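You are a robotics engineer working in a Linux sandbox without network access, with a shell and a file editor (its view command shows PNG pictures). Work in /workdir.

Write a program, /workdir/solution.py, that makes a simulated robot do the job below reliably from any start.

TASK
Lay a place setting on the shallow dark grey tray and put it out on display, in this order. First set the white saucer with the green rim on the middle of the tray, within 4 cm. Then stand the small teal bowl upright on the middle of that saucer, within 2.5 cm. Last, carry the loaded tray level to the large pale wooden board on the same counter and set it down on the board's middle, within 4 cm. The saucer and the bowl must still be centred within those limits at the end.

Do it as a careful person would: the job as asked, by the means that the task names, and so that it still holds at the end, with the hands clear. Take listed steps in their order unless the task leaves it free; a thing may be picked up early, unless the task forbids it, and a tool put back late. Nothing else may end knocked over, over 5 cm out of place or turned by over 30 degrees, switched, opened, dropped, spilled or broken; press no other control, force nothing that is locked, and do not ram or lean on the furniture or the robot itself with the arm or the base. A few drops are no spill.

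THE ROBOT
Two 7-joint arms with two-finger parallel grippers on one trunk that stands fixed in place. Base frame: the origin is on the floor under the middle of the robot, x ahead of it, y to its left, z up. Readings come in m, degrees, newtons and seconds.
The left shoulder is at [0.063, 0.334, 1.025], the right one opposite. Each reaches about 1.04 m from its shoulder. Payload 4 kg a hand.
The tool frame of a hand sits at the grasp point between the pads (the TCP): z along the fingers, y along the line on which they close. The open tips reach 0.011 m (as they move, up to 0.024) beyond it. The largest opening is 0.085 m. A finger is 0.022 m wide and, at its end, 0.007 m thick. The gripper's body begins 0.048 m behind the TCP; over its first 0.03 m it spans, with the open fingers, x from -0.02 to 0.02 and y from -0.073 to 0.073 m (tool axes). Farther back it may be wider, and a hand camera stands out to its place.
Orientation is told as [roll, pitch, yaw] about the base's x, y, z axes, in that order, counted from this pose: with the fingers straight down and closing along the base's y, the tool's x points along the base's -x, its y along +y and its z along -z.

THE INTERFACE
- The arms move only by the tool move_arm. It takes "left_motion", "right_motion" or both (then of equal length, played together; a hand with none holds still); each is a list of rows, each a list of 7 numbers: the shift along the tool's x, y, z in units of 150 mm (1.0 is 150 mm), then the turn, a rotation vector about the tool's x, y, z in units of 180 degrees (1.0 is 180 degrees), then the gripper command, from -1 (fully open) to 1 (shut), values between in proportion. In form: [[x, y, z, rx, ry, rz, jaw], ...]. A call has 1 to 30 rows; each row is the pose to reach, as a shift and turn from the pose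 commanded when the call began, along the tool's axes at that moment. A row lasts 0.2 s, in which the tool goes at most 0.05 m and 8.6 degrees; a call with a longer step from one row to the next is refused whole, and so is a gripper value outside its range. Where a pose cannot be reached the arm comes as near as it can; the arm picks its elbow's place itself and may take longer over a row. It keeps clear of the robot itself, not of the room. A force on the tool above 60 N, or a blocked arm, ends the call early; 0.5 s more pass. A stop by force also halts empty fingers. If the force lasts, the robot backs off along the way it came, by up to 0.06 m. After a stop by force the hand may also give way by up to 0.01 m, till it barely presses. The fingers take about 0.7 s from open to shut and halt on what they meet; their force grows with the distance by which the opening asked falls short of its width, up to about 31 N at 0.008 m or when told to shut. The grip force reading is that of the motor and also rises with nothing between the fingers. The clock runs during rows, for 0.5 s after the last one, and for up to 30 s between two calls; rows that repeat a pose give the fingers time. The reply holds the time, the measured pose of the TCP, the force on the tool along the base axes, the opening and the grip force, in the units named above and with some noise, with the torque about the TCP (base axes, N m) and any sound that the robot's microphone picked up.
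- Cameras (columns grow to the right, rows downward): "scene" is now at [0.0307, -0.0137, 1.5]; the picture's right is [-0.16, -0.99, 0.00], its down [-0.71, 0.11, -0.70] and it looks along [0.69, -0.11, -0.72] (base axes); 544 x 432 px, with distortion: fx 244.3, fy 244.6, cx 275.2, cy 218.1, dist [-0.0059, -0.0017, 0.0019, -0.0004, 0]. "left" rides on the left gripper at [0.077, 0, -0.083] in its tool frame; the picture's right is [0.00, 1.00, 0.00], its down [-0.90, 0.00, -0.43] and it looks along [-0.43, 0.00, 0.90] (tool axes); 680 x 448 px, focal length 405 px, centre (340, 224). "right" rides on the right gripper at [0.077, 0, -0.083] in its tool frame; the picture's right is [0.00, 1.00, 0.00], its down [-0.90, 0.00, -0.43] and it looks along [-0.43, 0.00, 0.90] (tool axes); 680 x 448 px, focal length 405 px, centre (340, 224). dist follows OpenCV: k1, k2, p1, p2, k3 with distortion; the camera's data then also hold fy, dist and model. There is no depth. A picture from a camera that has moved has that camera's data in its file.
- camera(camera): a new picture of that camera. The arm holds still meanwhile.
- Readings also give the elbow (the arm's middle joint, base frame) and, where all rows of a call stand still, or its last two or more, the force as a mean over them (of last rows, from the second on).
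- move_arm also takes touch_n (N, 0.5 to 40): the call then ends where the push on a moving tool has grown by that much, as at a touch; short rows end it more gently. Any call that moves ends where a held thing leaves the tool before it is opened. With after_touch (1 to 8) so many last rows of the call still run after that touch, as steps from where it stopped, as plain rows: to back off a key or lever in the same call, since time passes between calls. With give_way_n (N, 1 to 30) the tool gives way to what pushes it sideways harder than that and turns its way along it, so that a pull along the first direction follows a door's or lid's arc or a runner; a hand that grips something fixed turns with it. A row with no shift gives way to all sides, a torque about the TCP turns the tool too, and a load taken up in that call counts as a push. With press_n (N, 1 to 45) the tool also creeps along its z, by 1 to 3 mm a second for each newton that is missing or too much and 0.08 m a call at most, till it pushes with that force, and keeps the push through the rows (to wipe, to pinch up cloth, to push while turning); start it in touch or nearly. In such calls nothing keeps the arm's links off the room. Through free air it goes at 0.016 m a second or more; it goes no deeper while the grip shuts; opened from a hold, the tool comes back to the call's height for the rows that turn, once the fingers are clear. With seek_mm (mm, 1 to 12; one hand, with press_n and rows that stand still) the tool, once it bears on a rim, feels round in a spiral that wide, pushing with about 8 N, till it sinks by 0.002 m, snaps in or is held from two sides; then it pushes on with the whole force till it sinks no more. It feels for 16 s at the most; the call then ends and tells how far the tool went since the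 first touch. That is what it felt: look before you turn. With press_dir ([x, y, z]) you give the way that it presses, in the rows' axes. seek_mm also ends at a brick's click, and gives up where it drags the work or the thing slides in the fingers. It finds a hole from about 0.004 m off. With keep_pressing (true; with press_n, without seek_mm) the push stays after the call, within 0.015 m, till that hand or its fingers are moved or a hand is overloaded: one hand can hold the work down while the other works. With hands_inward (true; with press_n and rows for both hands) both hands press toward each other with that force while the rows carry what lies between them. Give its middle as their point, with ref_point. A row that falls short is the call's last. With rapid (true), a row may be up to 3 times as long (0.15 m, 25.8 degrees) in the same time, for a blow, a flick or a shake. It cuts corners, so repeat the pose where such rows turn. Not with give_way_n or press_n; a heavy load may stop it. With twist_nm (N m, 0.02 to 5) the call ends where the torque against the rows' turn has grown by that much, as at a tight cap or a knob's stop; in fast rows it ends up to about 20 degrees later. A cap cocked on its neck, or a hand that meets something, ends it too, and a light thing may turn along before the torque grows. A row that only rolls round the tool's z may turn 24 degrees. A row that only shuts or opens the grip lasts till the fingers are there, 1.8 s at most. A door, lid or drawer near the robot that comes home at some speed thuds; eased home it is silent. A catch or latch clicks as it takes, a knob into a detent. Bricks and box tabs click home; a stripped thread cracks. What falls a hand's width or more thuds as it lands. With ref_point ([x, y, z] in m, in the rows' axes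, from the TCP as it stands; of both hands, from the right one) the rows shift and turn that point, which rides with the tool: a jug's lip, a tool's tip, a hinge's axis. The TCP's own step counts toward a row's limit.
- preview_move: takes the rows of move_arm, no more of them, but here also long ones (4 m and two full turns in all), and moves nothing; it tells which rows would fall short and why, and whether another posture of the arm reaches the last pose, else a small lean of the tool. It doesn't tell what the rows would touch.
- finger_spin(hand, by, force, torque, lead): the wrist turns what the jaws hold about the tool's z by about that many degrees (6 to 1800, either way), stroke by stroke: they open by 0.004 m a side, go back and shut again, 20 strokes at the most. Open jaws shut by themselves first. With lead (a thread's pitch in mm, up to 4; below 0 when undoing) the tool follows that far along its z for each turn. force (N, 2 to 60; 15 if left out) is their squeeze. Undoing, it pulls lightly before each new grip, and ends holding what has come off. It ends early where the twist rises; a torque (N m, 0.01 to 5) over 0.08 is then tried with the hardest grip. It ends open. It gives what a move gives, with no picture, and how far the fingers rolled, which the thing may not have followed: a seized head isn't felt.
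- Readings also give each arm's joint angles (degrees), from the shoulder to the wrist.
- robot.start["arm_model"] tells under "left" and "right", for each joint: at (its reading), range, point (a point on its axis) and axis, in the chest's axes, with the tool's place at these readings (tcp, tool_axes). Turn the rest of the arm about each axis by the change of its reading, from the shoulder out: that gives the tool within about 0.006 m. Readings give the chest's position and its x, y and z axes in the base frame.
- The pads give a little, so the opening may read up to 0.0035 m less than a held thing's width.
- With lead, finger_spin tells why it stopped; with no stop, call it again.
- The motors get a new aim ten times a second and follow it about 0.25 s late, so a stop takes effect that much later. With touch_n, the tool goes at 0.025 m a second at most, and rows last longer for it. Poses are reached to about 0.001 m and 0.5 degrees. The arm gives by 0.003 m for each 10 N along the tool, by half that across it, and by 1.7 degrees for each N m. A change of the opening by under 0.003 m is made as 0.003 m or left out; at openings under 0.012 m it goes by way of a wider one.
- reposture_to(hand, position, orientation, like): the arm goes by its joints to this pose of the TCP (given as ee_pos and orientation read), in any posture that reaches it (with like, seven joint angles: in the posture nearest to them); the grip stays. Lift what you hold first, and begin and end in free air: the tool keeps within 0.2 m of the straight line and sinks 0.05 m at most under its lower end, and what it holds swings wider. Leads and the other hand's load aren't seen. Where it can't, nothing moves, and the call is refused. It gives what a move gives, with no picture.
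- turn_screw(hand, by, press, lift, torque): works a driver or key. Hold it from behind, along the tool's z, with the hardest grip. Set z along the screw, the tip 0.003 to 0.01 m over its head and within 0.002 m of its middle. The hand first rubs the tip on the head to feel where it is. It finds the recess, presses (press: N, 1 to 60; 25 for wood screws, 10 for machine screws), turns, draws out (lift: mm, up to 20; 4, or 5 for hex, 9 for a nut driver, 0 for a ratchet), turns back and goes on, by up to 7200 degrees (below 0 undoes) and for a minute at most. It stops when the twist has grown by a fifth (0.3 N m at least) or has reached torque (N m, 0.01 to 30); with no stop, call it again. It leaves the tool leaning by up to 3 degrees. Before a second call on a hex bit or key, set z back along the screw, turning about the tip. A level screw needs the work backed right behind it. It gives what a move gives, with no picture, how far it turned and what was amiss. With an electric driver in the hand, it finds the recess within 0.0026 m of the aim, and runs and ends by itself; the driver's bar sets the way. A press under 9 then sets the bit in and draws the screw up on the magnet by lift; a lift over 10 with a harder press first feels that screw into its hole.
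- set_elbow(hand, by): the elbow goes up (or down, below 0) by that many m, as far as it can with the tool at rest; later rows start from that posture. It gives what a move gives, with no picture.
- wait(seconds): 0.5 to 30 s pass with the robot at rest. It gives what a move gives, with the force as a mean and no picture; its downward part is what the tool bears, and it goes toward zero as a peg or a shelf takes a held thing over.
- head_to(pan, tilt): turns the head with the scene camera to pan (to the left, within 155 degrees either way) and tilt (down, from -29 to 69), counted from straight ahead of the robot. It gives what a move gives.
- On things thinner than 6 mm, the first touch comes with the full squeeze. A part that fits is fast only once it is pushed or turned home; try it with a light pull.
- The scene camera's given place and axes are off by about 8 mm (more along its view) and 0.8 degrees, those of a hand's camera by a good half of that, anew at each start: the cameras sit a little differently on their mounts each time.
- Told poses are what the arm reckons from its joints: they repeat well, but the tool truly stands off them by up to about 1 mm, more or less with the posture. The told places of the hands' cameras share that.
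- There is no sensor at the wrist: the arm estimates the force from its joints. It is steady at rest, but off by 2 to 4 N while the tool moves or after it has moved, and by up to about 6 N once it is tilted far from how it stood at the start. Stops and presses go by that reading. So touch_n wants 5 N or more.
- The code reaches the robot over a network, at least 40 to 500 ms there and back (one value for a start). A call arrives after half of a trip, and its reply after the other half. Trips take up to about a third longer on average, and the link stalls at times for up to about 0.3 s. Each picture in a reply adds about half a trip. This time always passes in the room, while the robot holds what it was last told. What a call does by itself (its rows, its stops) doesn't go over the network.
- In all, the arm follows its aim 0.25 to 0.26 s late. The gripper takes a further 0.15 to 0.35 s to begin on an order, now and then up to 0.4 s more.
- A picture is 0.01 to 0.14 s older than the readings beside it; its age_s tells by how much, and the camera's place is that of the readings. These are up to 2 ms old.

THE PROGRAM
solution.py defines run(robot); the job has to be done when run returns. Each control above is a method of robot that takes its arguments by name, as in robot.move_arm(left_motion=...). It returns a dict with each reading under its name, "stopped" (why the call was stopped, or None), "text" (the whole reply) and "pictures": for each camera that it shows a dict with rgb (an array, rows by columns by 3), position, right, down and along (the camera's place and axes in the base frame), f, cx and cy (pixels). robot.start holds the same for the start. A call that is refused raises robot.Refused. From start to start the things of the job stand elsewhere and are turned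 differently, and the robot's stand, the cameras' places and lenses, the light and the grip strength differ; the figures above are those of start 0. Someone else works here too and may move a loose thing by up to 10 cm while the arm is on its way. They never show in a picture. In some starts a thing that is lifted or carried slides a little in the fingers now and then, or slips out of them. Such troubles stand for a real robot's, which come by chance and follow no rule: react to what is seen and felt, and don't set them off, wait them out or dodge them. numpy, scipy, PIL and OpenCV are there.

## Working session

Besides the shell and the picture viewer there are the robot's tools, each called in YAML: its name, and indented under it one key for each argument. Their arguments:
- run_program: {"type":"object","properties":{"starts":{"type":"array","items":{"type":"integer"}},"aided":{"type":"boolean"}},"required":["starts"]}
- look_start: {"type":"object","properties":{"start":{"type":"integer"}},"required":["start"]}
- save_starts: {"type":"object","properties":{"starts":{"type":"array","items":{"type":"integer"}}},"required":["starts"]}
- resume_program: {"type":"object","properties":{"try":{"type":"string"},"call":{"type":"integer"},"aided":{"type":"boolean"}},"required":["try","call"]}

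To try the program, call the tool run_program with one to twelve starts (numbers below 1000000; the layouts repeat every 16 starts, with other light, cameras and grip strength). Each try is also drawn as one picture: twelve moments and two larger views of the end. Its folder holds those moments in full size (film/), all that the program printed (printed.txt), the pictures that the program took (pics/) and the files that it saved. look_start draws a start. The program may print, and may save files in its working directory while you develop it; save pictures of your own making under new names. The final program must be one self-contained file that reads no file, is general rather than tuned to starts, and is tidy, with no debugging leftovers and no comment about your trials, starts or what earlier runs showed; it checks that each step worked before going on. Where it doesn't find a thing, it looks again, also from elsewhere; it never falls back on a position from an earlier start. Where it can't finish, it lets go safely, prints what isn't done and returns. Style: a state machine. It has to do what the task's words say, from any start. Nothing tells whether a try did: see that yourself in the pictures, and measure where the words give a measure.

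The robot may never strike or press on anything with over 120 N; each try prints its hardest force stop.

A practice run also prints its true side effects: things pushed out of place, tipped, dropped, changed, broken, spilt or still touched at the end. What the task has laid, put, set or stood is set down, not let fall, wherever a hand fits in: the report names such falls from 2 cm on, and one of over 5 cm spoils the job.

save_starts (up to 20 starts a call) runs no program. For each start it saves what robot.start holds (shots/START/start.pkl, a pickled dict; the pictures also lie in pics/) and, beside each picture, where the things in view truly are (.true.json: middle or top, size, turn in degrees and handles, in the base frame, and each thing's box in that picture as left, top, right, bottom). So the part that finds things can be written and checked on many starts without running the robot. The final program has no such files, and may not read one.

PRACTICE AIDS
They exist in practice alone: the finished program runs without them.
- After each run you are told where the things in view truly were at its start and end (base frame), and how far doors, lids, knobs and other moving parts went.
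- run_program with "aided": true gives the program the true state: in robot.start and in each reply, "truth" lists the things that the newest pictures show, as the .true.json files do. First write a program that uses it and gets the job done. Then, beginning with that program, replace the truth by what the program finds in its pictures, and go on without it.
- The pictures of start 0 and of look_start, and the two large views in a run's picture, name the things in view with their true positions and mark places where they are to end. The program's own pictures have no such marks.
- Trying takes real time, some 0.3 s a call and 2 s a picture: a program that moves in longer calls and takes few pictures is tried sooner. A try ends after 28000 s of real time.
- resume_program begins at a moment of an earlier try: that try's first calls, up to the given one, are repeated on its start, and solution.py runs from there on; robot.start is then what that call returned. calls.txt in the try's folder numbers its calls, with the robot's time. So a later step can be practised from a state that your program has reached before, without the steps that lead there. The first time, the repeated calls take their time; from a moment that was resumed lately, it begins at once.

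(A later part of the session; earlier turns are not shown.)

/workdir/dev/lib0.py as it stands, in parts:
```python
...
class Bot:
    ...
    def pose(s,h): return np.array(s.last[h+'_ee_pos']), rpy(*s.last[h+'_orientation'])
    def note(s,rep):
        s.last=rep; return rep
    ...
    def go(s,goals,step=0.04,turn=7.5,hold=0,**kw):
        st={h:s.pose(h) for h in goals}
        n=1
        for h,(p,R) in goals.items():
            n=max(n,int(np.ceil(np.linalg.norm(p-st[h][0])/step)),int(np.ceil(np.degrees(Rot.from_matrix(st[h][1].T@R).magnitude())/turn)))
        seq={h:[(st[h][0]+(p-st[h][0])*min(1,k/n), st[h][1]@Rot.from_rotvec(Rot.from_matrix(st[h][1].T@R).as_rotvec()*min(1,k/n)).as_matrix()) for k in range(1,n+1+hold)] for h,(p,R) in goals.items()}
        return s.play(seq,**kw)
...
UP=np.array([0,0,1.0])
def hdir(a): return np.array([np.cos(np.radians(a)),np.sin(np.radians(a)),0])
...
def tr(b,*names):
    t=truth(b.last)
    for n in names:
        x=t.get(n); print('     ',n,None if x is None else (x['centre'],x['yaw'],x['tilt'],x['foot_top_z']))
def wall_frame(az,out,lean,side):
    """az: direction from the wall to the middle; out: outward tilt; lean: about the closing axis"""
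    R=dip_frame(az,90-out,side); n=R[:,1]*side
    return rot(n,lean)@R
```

View /workdir/pics/a.png

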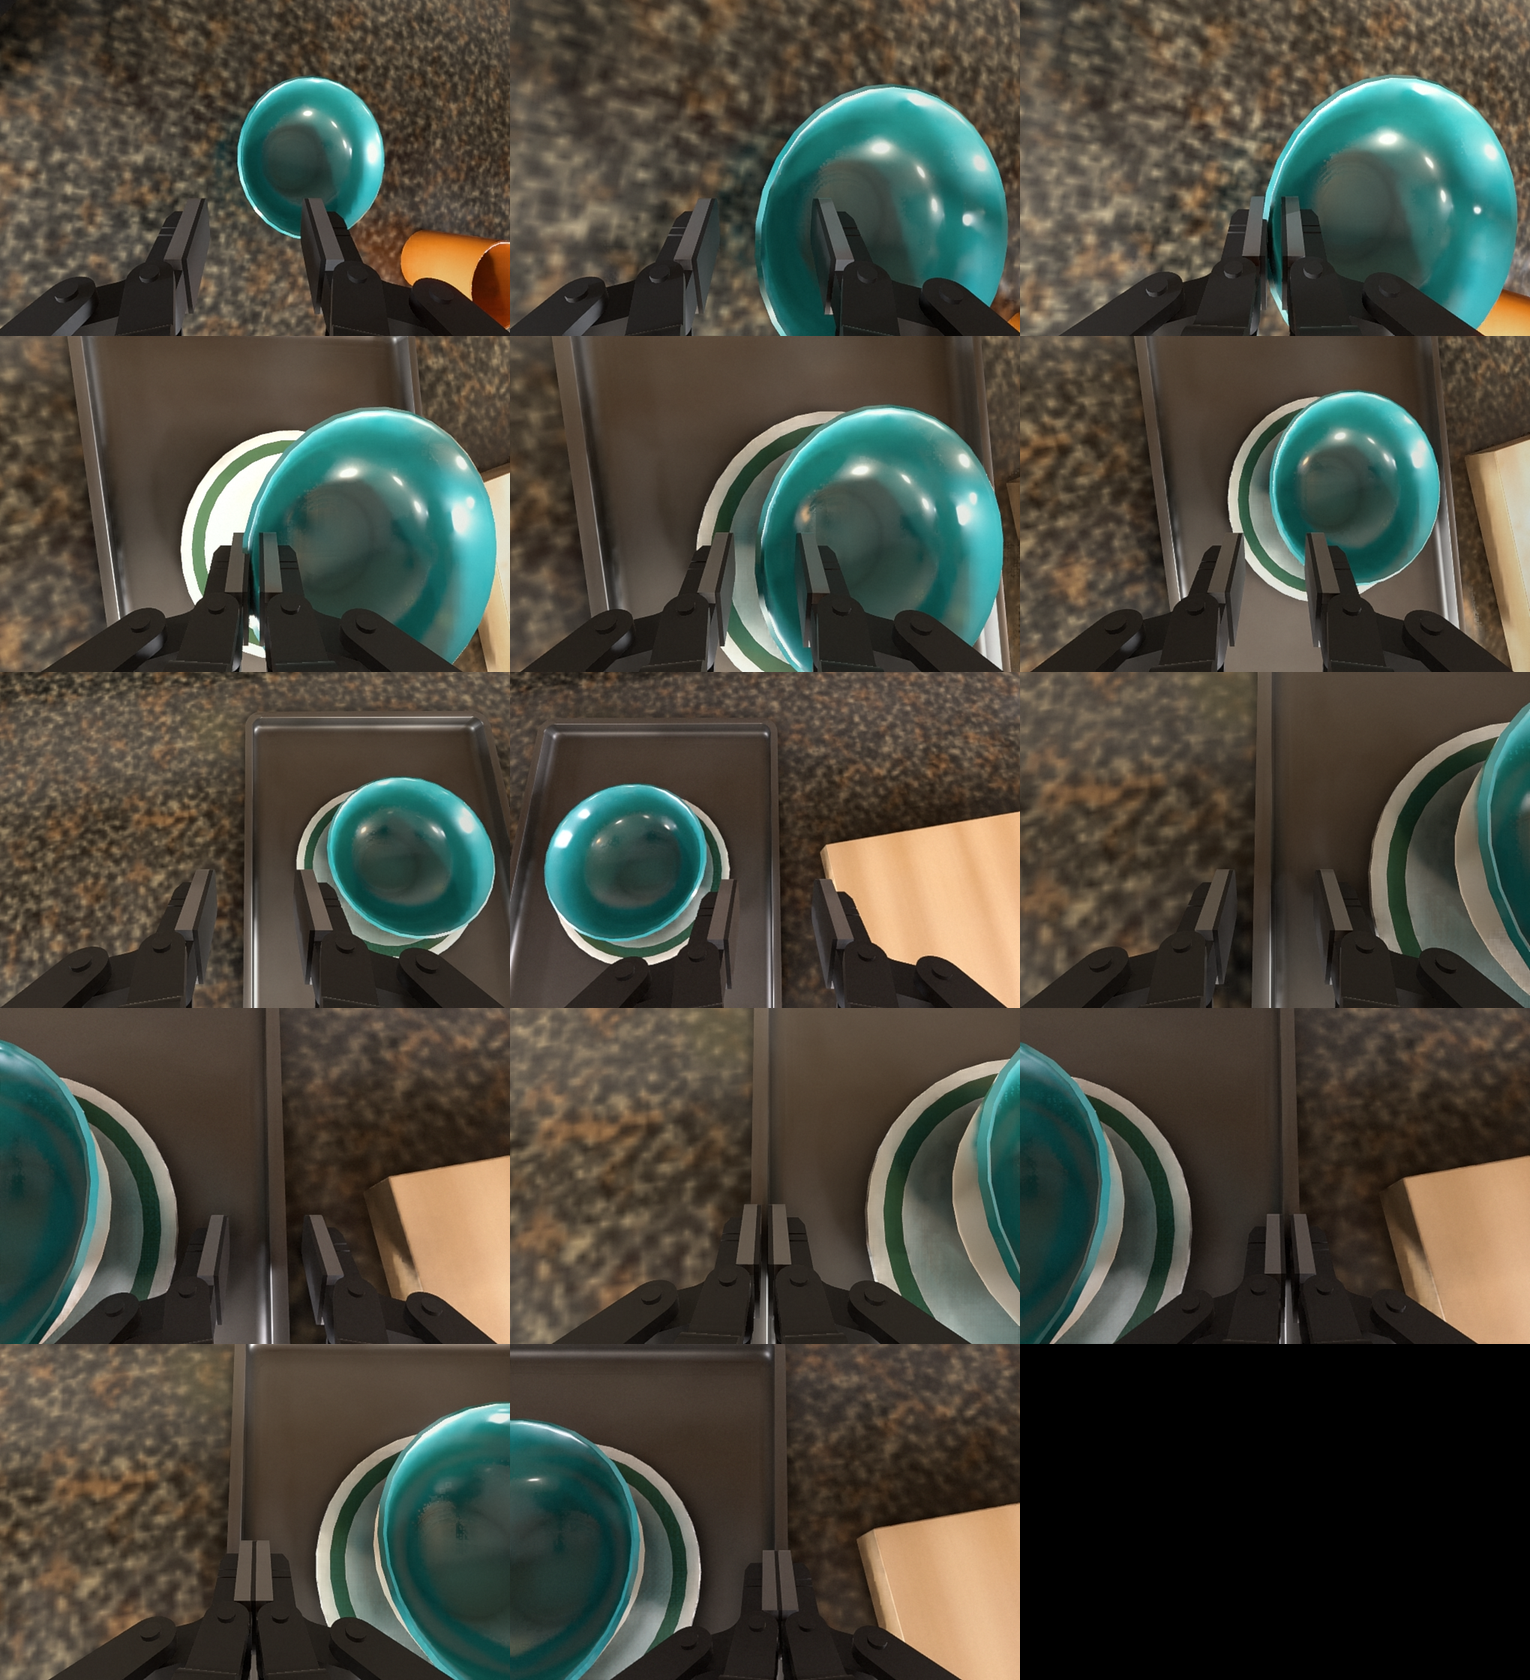

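```bash
cd /workdir/dev && cat >> lib0.py <<'EOF'
def shift(b,d,n=1,hold=2,**kw):
    args={}
    for h,v in d.items():
        R=b.pose(h)[1]
        args[h+'_motion']=[[*map(float,R.T@np.array(v)*min(1,k/n)/0.15),0,0,0,float(b.jaw[h])] for k in range(1,n+1+hold)]
    return b.note(b.r.move_arm(**args,**kw))
def sh(b,tag,hs=('left','right')):
    l=b.last
    print(tag,' | '.join(f"{l[h+'_ee_pos']} F{l[h+'_ft_force']} T{l[h+'_ft_torque']} g{l[h+'_finger_gap']} {l[h+'_grasp_force']}" for h in hs),l['stopped'] or '')
EOF
cat > t5.py <<'EOF'
def run(robot):
    b=Bot(robot); b.jaw={'left':1,'right':1}; b.note(robot.wait(seconds=1)); sh(b,'0')
    for k in range(10):
        shift(b,{'left':UP*0.003,'right':UP*0.003}); sh(b,k); tr(b,'cookie sheet')
EOF
cat lib0.py t5.py > ../solution.py
```

```text
(no output)
```

resume_program:
  try: "005_start0"
  call: 63
  aided: true

```text
start 0: the program ran to its end; ended at 109 s after 11 calls; force stops 0; side effects: cookie sheet is still touched; picture: runs/006_start0/film.png
truly, at the start (base frame, m): saucer middle [0.52, 0.25, 0.999], turned -90.0 degrees; cookie sheet middle [0.724, -0.108, 0.924], turned -98.0 degrees; dip bowl middle [0.594, 0.418, 0.94], turned 37.0 degrees; spare shelf board middle [0.564, -0.486, 0.929], turned 2.0 degrees; scoop cup middle [0.52, 0.25, 0.952], turned -90.0 degrees
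truly, at the end (base frame, m): saucer middle [0.734, -0.109, 0.954], turned -145.0 degrees; cookie sheet middle [0.723, -0.107, 0.949], turned -98.0 degrees; dip bowl middle [0.739, -0.112, 0.977], turned 22.0 degrees; spare shelf board middle [0.564, -0.486, 0.929], turned 2.0 degrees; end cabinet drawer middle [0.616, -0.306, 0.757], slid to 0.0 (shut 0.0, open 0.41); scoop cup middle [0.52, 0.25, 0.952], turned -90.0 degrees; cutlery stack top drawer middle [0.622, 0.384, 0.759], slid to 0.0 (shut 0.0, open 0.41)
truly, parts that move: end cabinet drawer slides from 0 (shut) to 410 (open) mm: 0 at the start, 0 to 0 on the way, 0 at the end; slow cooker off button slides from 0 (shut) to 2 (open) mm: -0 at the start, -0 to -0 on the way, -0 at the end; slow cooker mode button slides from 0 (shut) to 2 (open) mm: -0 at the start, -0 to -0 on the way, -0 at the end; cutlery stack top drawer slides from 0 (shut) to 410 (open) mm: 0 at the start, 0 to 0 on the way, 0 at the end; cutlery stack middle drawer slides from 0 (shut) to 410 (open) mm: 0 at the start, 0 to 0 on the way, 0 at the end
0 [0.74, 0.0062, 0.9443] F[2.1, 3.1, -0.1] T[0.28, 0.05, -0.07] g0.0028 26.3 | [0.7089, -0.2194, 0.9443] F[-2.1, 0.3, 1.7] T[-0.55, -0.2, -0.22] g0.0028 27.1 
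0 [0.7399, 0.0061, 0.9443] F[1.8, 3.0, -2.5] T[0.28, 0.05, -0.07] g0.0028 27.0 | [0.7084, -0.2194, 0.9444] F[-1.5, -0.5, -2.8] T[-0.56, -0.5, -0.15] g0.0028 27.0 
      cookie sheet ([0.724, -0.107, 0.924], -98.0, 0, [0.914, 0.934])
1 [0.7397, 0.0058, 0.9457] F[1.8, 2.6, -4.2] T[0.24, 0.12, -0.11] g0.0028 26.8 | [0.7074, -0.2197, 0.9462] F[-0.4, -0.3, -3.9] T[-0.44, -0.14, -0.2] g0.0028 26.3 
      cookie sheet ([0.723, -0.108, 0.926], -98.0, 0, [0.915, 0.936])
2 [0.7401, 0.0055, 0.9486] F[1.8, 2.6, -4.5] T[0.26, 0.21, -0.08] g0.0028 26.6 | [0.7072, -0.22, 0.9494] F[-1.0, -1.3, -3.4] T[-0.23, -0.09, -0.25] g0.0028 26.8 
      cookie sheet ([0.723, -0.108, 0.929], -98.0, 0, [0.918, 0.939])
3 [0.7394, 0.0062, 0.9518] F[2.7, 2.7, -4.9] T[0.2, 0.27, -0.01] g0.0028 27.3 | [0.7077, -0.2194, 0.9522] F[-1.9, 0.1, -3.9] T[-0.54, -0.3, -0.18] g0.0028 26.7 
      cookie sheet ([0.723, -0.107, 0.932], -98.0, 0, [0.921, 0.942])
4 [0.7398, 0.0059, 0.955] F[2.0, 2.5, -5.0] T[0.2, 0.15, -0.02] g0.0028 26.2 | [0.7078, -0.2197, 0.9559] F[-1.6, -0.2, -3.4] T[-0.45, -0.01, -0.36] g0.0028 26.8 
      cookie sheet ([0.724, -0.108, 0.935], -98.0, 0, [0.924, 0.946])
5 [0.7399, 0.006, 0.9581] F[2.9, 2.4, -5.1] T[0.26, 0.42, 0.04] g0.0028 26.4 | [0.708, -0.2196, 0.959] F[-2.4, -0.8, -3.2] T[-0.55, -0.39, -0.25] g0.0028 26.3 
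      cookie sheet ([0.724, -0.107, 0.938], -98.0, 0, [0.927, 0.949])
6 [0.7399, 0.0056, 0.9614] F[2.6, 2.8, -5.1] T[0.24, 0.17, 0.05] g0.0028 26.8 | [0.7079, -0.2198, 0.9617] F[-1.4, -1.8, -2.9] T[-0.38, -0.1, -0.19] g0.0028 26.8 
      cookie sheet ([0.724, -0.108, 0.941], -98.0, 0, [0.93, 0.951])
7 [0.7394, 0.006, 0.9642] F[2.2, 2.3, -4.4] T[0.19, 0.15, 0.04] g0.0028 26.4 | [0.7081, -0.2196, 0.9645] F[-1.2, -0.2, -4.6] T[-0.49, -0.2, -0.18] g0.0028 26.7 
      cookie sheet ([0.724, -0.108, 0.944], -98.0, 0, [0.933, 0.954])
8 [0.74, 0.0057, 0.967] F[2.0, 2.5, -4.5] T[0.24, 0.1, 0.03] g0.0028 26.7 | [0.7081, -0.2199, 0.9674] F[-0.5, -1.5, -3.8] T[-0.47, 0.0, 0.0] g0.0028 26.7 
      cookie sheet ([0.724, -0.108, 0.947], -98.0, 0, [0.936, 0.957])
9 [0.7396, 0.0062, 0.9696] F[1.8, 2.5, -5.1] T[0.14, 0.0, -0.03] g0.0028 26.5 | [0.7076, -0.2195, 0.9704] F[-1.4, -2.1, -4.4] T[-0.27, -0.07, -0.05] g0.0028 27.0 
      cookie sheet ([0.723, -0.107, 0.949], -98.0, 0, [0.939, 0.96])
```

```bash
cd /workdir/dev && cat > t5.py <<'EOF'
def run(robot):
    b=Bot(robot); b.jaw={'left':1,'right':1}; b.note(robot.wait(seconds=1)); sh(b,'0')
    for k in range(5):
        r=shift(b,{'left':UP*0.005,'right':UP*0.005}); sh(b,k); tr(b,'cookie sheet')
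        if r['stopped']: print(r['text']); return
    b.note(robot.wait(seconds=10)); sh(b,'w'); tr(b,'cookie sheet')
    for k in range(3):
        v=np.array([-0.05,-0.06,0])
        r=shift(b,{'left':v,'right':v},n=6); sh(b,k); tr(b,'cookie sheet')
        if r['stopped']: print(r['text']); return
EOF
cat lib0.py t5.py > ../solution.py
```

```text
(no output)
```

resume_program:
  try: "006_start0"
  call: 74
  aided: true

```text
start 0: the program ran to its end; ended at 133 s after 10 calls; force stops 0; side effects: cookie sheet is still touched; picture: runs/007_start0/film.png
truly, at the start (base frame, m): saucer middle [0.52, 0.25, 0.999], turned -90.0 degrees; cookie sheet middle [0.724, -0.108, 0.924], turned -98.0 degrees; dip bowl middle [0.594, 0.418, 0.94], turned 37.0 degrees; spare shelf board middle [0.564, -0.486, 0.929], turned 2.0 degrees; scoop cup middle [0.52, 0.25, 0.952], turned -90.0 degrees
truly, at the end (base frame, m): saucer middle [0.585, -0.288, 0.98], turned -145.0 degrees; cookie sheet middle [0.574, -0.287, 0.975], turned -98.0 degrees; dip bowl middle [0.589, -0.291, 1.003], turned 22.0 degrees; spare shelf board middle [0.564, -0.486, 0.929], turned 2.0 degrees; end cabinet drawer middle [0.616, -0.306, 0.757], slid to 0.0 (shut 0.0, open 0.41); play button middle [0.859, -0.701, 0.934], slid to -0.0 (shut 0.0, open 0.002); scoop cup middle [0.52, 0.25, 0.952], turned -90.0 degrees
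truly, parts that move: end cabinet drawer slides from 0 (shut) to 410 (open) mm: 0 at the start, 0 to 0 on the way, 0 at the end; cutlery stack top drawer slides from 0 (shut) to 410 (open) mm: 0 at the start, 0 to 0 on the way, 0 at the end; play button slides from 0 (shut) to 2 (open) mm: -0 at the start, -0 to -0 on the way, -0 at the end
0 [0.7397, 0.0063, 0.9695] F[1.8, 2.5, -5.2] T[0.17, 0.11, -0.02] g0.0028 26.3 | [0.7076, -0.2194, 0.9703] F[-1.5, -2.1, -4.4] T[-0.28, -0.18, -0.02] g0.0028 27.1 
0 [0.7393, 0.0062, 0.9749] F[1.5, 1.9, -4.7] T[0.26, 0.16, -0.09] g0.0028 27.0 | [0.7073, -0.2195, 0.9757] F[-1.5, -1.3, -3.9] T[-0.45, -0.24, -0.06] g0.0028 27.0 
      cookie sheet ([0.723, -0.107, 0.955], -98.0, 0, [0.944, 0.965])
1 [0.7399, 0.0057, 0.9802] F[1.9, 2.6, -4.1] T[0.06, 0.24, -0.24] g0.0028 26.7 | [0.7074, -0.2198, 0.9812] F[-2.0, -0.7, -3.7] T[-0.45, -0.19, -0.22] g0.0028 26.9 
      cookie sheet ([0.724, -0.108, 0.96], -98.0, 0, [0.949, 0.971])
2 [0.7397, 0.0059, 0.9847] F[1.9, 2.7, -3.7] T[0.09, 0.4, -0.26] g0.0028 26.9 | [0.7079, -0.2197, 0.9861] F[-1.2, -1.5, -3.5] T[-0.39, -0.11, -0.11] g0.0028 27.3 
      cookie sheet ([0.724, -0.108, 0.965], -98.0, 0, [0.954, 0.976])
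3 [0.74, 0.006, 0.9902] F[1.3, 2.8, -3.9] T[0.11, 0.33, -0.22] g0.0028 26.5 | [0.7078, -0.2195, 0.9909] F[-1.5, -1.2, -3.5] T[-0.49, -0.15, -0.21] g0.0028 26.7 
      cookie sheet ([0.724, -0.107, 0.97], -98.0, 0, [0.959, 0.981])
4 [0.7393, 0.006, 0.9943] F[1.4, 2.9, -4.4] T[0.11, 0.17, -0.18] g0.0028 26.2 | [0.7074, -0.2197, 0.9952] F[-2.7, -1.3, -4.4] T[-0.43, -0.35, -0.2] g0.0028 26.8 
      cookie sheet ([0.723, -0.108, 0.974], -98.0, 0, [0.963, 0.985])
w [0.7392, 0.006, 0.9944] F[1.5, 2.9, -4.3] T[0.13, 0.25, -0.17] g0.0028 26.9 | [0.7072, -0.2197, 0.9955] F[-2.8, -1.2, -4.5] T[-0.46, -0.45, -0.18] g0.0028 26.5 
      cookie sheet ([0.723, -0.108, 0.974], -98.0, 0, [0.963, 0.986])
0 [0.6895, -0.0542, 0.9948] F[2.3, 2.4, -3.1] T[0.33, 0.33, -0.01] g0.0028 27.0 | [0.6571, -0.28, 0.9958] F[-1.8, -0.6, -2.7] T[-0.5, -0.24, -0.17] g0.0032 26.7 
      cookie sheet ([0.673, -0.168, 0.975], -98.0, 1, [0.963, 0.987])
1 [0.6398, -0.1139, 0.9957] F[1.2, 3.6, -3.2] T[0.25, 0.38, -0.11] g0.0028 27.0 | [0.6075, -0.3397, 0.9966] F[-0.7, -2.6, -3.6] T[-0.41, -0.11, 0.07] g0.0032 27.1 
      cookie sheet ([0.623, -0.227, 0.975], -98.0, 1, [0.963, 0.988])
2 [0.5898, -0.1733, 0.9954] F[2.9, 3.4, -4.0] T[0.2, 0.36, -0.15] g0.0028 27.1 | [0.5576, -0.3991, 0.9967] F[-1.1, -0.2, -4.7] T[-0.7, -0.25, -0.25] g0.0032 27.0 
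      cookie sheet ([0.574, -0.287, 0.975], -98.0, 1, [0.962, 0.988])
```

```bash
cd /workdir/dev && cat > t5.py <<'EOF'
def run(robot):
    b=Bot(robot); b.jaw={'left':1,'right':1}; b.note(robot.wait(seconds=0.5)); sh(b,'0')
    r=shift(b,{'left':UP*0.045,'right':UP*0.045},n=9); sh(b,'up'); tr(b,'cookie sheet')
    if r['stopped']: print(r['text']); return
    for k in range(8):
        v=hdir(-98)*0.002
        r=shift(b,{'left':v,'right':-v}); sh(b,k); tr(b,'cookie sheet')
        if r['stopped']: print(r['text']); return
EOF
cat lib0.py t5.py > ../solution.py
```

```text
(no output)
```

resume_program:
  try: "005_start0"
  call: 63
  aided: true

```text
start 0: the program ran to its end; ended at 108 s after 10 calls; force stops 0; side effects: cookie sheet is still touched; picture: runs/008_start0/film.png
truly, at the start (base frame, m): saucer middle [0.52, 0.25, 0.999], turned -90.0 degrees; cookie sheet middle [0.724, -0.108, 0.924], turned -98.0 degrees; dip bowl middle [0.594, 0.418, 0.94], turned 37.0 degrees; spare shelf board middle [0.564, -0.486, 0.929], turned 2.0 degrees; scoop cup middle [0.52, 0.25, 0.952], turned -90.0 degrees
truly, at the end (base frame, m): saucer middle [0.737, -0.108, 0.969], turned -145.0 degrees; cookie sheet middle [0.726, -0.107, 0.965], turned -98.0 degrees; dip bowl middle [0.742, -0.111, 0.992], turned 22.0 degrees; spare shelf board middle [0.564, -0.486, 0.929], turned 2.0 degrees; end cabinet drawer middle [0.616, -0.306, 0.757], slid to 0.0 (shut 0.0, open 0.41); scoop cup middle [0.52, 0.25, 0.952], turned -90.0 degrees
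truly, parts that move: end cabinet drawer slides from 0 (shut) to 410 (open) mm: 0 at the start, 0 to 0 on the way, 0 at the end; cutlery stack top drawer slides from 0 (shut) to 410 (open) mm: 0 at the start, 0 to 0 on the way, 0 at the end
0 [0.7403, 0.0064, 0.9444] F[2.1, 3.2, -0.1] T[0.28, 0.05, -0.08] g0.0028 26.4 | [0.7089, -0.2193, 0.9444] F[-2.1, 0.1, 1.7] T[-0.54, -0.21, -0.2] g0.0028 27.0 
up [0.7405, 0.0055, 0.9855] F[0.5, 2.2, -3.8] T[0.31, 0.22, 0.04] g0.0028 26.1 | [0.7078, -0.22, 0.9859] F[-0.9, -1.5, -3.5] T[-0.41, -0.34, -0.12] g0.0028 27.0 
      cookie sheet ([0.724, -0.108, 0.965], -98.0, 0, [0.955, 0.975])
0 [0.7404, 0.006, 0.9857] F[1.0, 4.1, -4.2] T[0.37, 0.23, 0.06] g0.0028 26.5 | [0.7079, -0.2194, 0.9856] F[-1.6, -3.4, -3.3] T[-0.41, -0.26, -0.19] g0.0028 27.1 
      cookie sheet ([0.724, -0.107, 0.965], -98.0, 0, [0.955, 0.975])
1 [0.7406, 0.0059, 0.9855] F[1.5, 6.2, -4.2] T[0.35, 0.31, 0.06] g0.0028 27.2 | [0.708, -0.2194, 0.9852] F[-2.2, -4.5, -3.4] T[-0.62, -0.34, -0.21] g0.0028 26.7 
      cookie sheet ([0.724, -0.107, 0.965], -98.0, 0, [0.955, 0.975])
2 [0.7409, 0.006, 0.9854] F[1.5, 7.7, -4.2] T[0.35, 0.17, 0.05] g0.0028 26.6 | [0.7082, -0.2192, 0.9857] F[-2.7, -6.4, -3.6] T[-0.55, -0.16, -0.33] g0.0028 26.9 
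      cookie sheet ([0.724, -0.107, 0.965], -98.0, 0, [0.954, 0.975])
3 [0.7408, 0.0059, 0.985] F[1.8, 9.9, -4.2] T[0.36, 0.19, 0.06] g0.0032 26.2 | [0.7088, -0.2193, 0.9854] F[-2.1, -8.6, -2.8] T[-0.52, -0.06, -0.17] g0.0032 26.9 
      cookie sheet ([0.725, -0.107, 0.965], -98.0, 0, [0.954, 0.975])
4 [0.7411, 0.0059, 0.9846] F[1.9, 11.4, -4.3] T[0.36, 0.26, 0.04] g0.0032 26.6 | [0.7091, -0.2192, 0.985] F[-2.5, -9.9, -3.1] T[-0.57, -0.05, -0.27] g0.0032 27.0 
      cookie sheet ([0.725, -0.107, 0.964], -98.0, 0, [0.954, 0.975])
5 [0.7412, 0.0056, 0.9852] F[2.1, 12.6, -4.3] T[0.43, 0.2, 0.02] g0.0032 27.2 | [0.7092, -0.2193, 0.9853] F[-2.9, -11.6, -3.1] T[-0.61, -0.03, -0.16] g0.0032 27.3 
      cookie sheet ([0.725, -0.108, 0.965], -98.0, 0, [0.954, 0.975])
6 [0.7421, 0.006, 0.9844] F[2.5, 14.6, -4.2] T[0.44, 0.27, 0.04] g0.0032 26.3 | [0.7102, -0.2189, 0.9852] F[-3.5, -13.1, -3.4] T[-0.73, -0.17, -0.12] g0.0032 26.4 
      cookie sheet ([0.726, -0.107, 0.964], -98.0, 0, [0.954, 0.975])
7 [0.7426, 0.0059, 0.9848] F[1.8, 16.5, -4.2] T[0.42, 0.2, -0.02] g0.0032 26.3 | [0.7103, -0.2189, 0.9852] F[-3.1, -15.6, -3.4] T[-0.66, -0.1, -0.1] g0.0032 27.0 
      cookie sheet ([0.726, -0.107, 0.965], -98.0, 0, [0.954, 0.975])
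```

```bash
cd /workdir/dev && cat > t5.py <<'EOF'
def run(robot):
    b=Bot(robot); b.jaw={'left':1,'right':1}; b.note(robot.wait(seconds=0.5)); sh(b,'0')
    C=np.array([0.724,-0.108,0.914]); yaw=-98; G={}
    for h,s in (('left',1),('right',-1)):
        az=yaw if s>0 else yaw+180
        G[h]=(C-hdir(az)*0.111+UP*0.0305,wall_frame(az,0,40*s,s))
    r=b.go({h:(p+UP*0.045,R) for h,(p,R) in G.items()},step=0.005,hold=2); sh(b,'up'); tr(b,'cookie sheet')
    print(r['text'][:300])
    if r['stopped']: return
    for k in range(8):
        v=-hdir(-98)*0.003
        r=shift(b,{'left':v,'right':-v}); sh(b,k); tr(b,'cookie sheet')
        if r['stopped']: print(r['text']); return
EOF
cat lib0.py t5.py > ../solution.py
```

```text
(no output)
```

resume_program:
  try: "005_start0"
  call: 63
  aided: true

```text
start 0: the program ran to its end; ended at 109 s after 10 calls; force stops 0; side effects: cookie sheet is still touched; picture: runs/009_start0/film.png
truly, at the start (base frame, m): saucer middle [0.52, 0.25, 0.999], turned -90.0 degrees; cookie sheet middle [0.724, -0.108, 0.924], turned -98.0 degrees; dip bowl middle [0.594, 0.418, 0.94], turned 37.0 degrees; spare shelf board middle [0.564, -0.486, 0.929], turned 2.0 degrees; scoop cup middle [0.52, 0.25, 0.952], turned -90.0 degrees
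truly, at the end (base frame, m): saucer middle [0.732, -0.112, 0.972], turned -145.0 degrees; cookie sheet middle [0.721, -0.111, 0.968], turned -98.0 degrees; dip bowl middle [0.737, -0.115, 0.995], turned 22.0 degrees; spare shelf board middle [0.564, -0.486, 0.929], turned 2.0 degrees; end cabinet drawer middle [0.616, -0.306, 0.757], slid to 0.0 (shut 0.0, open 0.41)
truly, parts that move: end cabinet drawer slides from 0 (shut) to 410 (open) mm: 0 at the start, 0 to 0 on the way, 0 at the end; cutlery stack top drawer slides from 0 (shut) to 410 (open) mm: 0 at the start, 0 to 0 on the way, 0 at the end
.38, -0.07] g0.0028 26.4 | [0.7089, -0.2193, 0.9444] F[-2.0, 0.3, 1.2] T[-0.59, -0.55, -0.2] g0.0028 27.0 
up [0.7401, 0.0045, 0.9852] F[1.1, 5.1, -3.6] T[0.28, 0.11, 0.0] g0.0028 26.1 | [0.7074, -0.2208, 0.9855] F[-0.7, -3.6, -4.2] T[-0.46, -0.04, -0.2] g0.0028 27.0 
      cookie sheet ([0.723, -0.109, 0.965], -98.0, 0, [0.954, 0.976])
t: 98.8
left_ee_pos: [0.7401, 0.0045, 0.9852]
left_orientation: [-0.5, 39.7, 171.8]
left_ft_force: [1.1, 5.1, -3.6]
left_mean force: [1.07, 5.18, -3.52]
left_ft_torque: [0.28, 0.11, 0.0]
left_finger_gap: 0.0028
left_grasp_force: 26.1
left_joint angles: [54.0, 46.5, 45.4, 71.9, -30.2, 34.7, -2.8]
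lef
0 [0.7397, 0.0043, 0.9852] F[0.9, 2.2, -3.8] T[0.28, 0.11, 0.1] g0.0028 26.7 | [0.7073, -0.2211, 0.9859] F[-1.3, -1.6, -3.8] T[-0.32, -0.16, -0.17] g0.0028 26.9 
      cookie sheet ([0.723, -0.109, 0.965], -98.0, 0, [0.954, 0.976])
1 [0.7398, 0.0039, 0.9879] F[0.8, -0.6, -4.6] T[0.18, 0.19, -0.04] g0.0028 26.9 | [0.7077, -0.222, 0.9883] F[-1.1, 2.3, -4.2] T[-0.32, -0.31, -0.2] g0.0028 26.8 
      cookie sheet ([0.724, -0.11, 0.968], -98.0, 0, [0.957, 0.978])
2 [0.7395, 0.0032, 0.9881] F[0.5, -4.4, -4.5] T[0.16, 0.19, 0.0] g0.0028 27.3 | [0.7072, -0.2228, 0.9882] F[-0.7, 5.9, -3.1] T[-0.3, -0.15, -0.2] g0.0028 27.1 
      cookie sheet ([0.723, -0.111, 0.968], -98.0, 0, [0.957, 0.978])
3 [0.7386, 0.0034, 0.9881] F[0.4, -7.2, -4.9] T[0.17, 0.16, 0.07] g0.0028 26.7 | [0.7067, -0.2228, 0.9884] F[-0.8, 8.5, -2.3] T[-0.2, -0.05, -0.12] g0.0028 26.5 
      cookie sheet ([0.723, -0.111, 0.968], -98.0, 0, [0.957, 0.978])
4 [0.7382, 0.0033, 0.9883] F[0.0, -10.1, -5.1] T[0.12, 0.16, 0.12] g0.0032 26.4 | [0.706, -0.2231, 0.9887] F[-0.2, 11.1, -2.8] T[-0.16, -0.21, -0.18] g0.0028 26.9 
      cookie sheet ([0.722, -0.111, 0.968], -98.0, 0, [0.957, 0.979])
5 [0.7382, 0.0034, 0.9878] F[-0.5, -12.5, -4.6] T[0.04, 0.04, 0.16] g0.0032 26.7 | [0.7062, -0.2229, 0.9882] F[0.1, 14.2, -3.3] T[-0.11, -0.18, -0.1] g0.0028 26.8 
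      cookie sheet ([0.722, -0.111, 0.968], -98.0, 0, [0.957, 0.978])
6 [0.7372, 0.0033, 0.9878] F[-0.5, -15.5, -4.6] T[0.01, 0.06, 0.22] g0.0032 26.5 | [0.7055, -0.2233, 0.9886] F[1.2, 16.7, -3.5] T[-0.12, -0.05, -0.1] g0.0032 26.8 
      cookie sheet ([0.721, -0.111, 0.968], -98.0, 0, [0.957, 0.978])
7 [0.7369, 0.0034, 0.9882] F[-0.5, -18.6, -4.9] T[0.02, 0.1, 0.27] g0.0032 26.8 | [0.7055, -0.2234, 0.9885] F[0.7, 19.2, -3.5] T[0.07, -0.09, -0.05] g0.0032 26.4 
      cookie sheet ([0.721, -0.111, 0.968], -98.0, 0, [0.957, 0.978])
```

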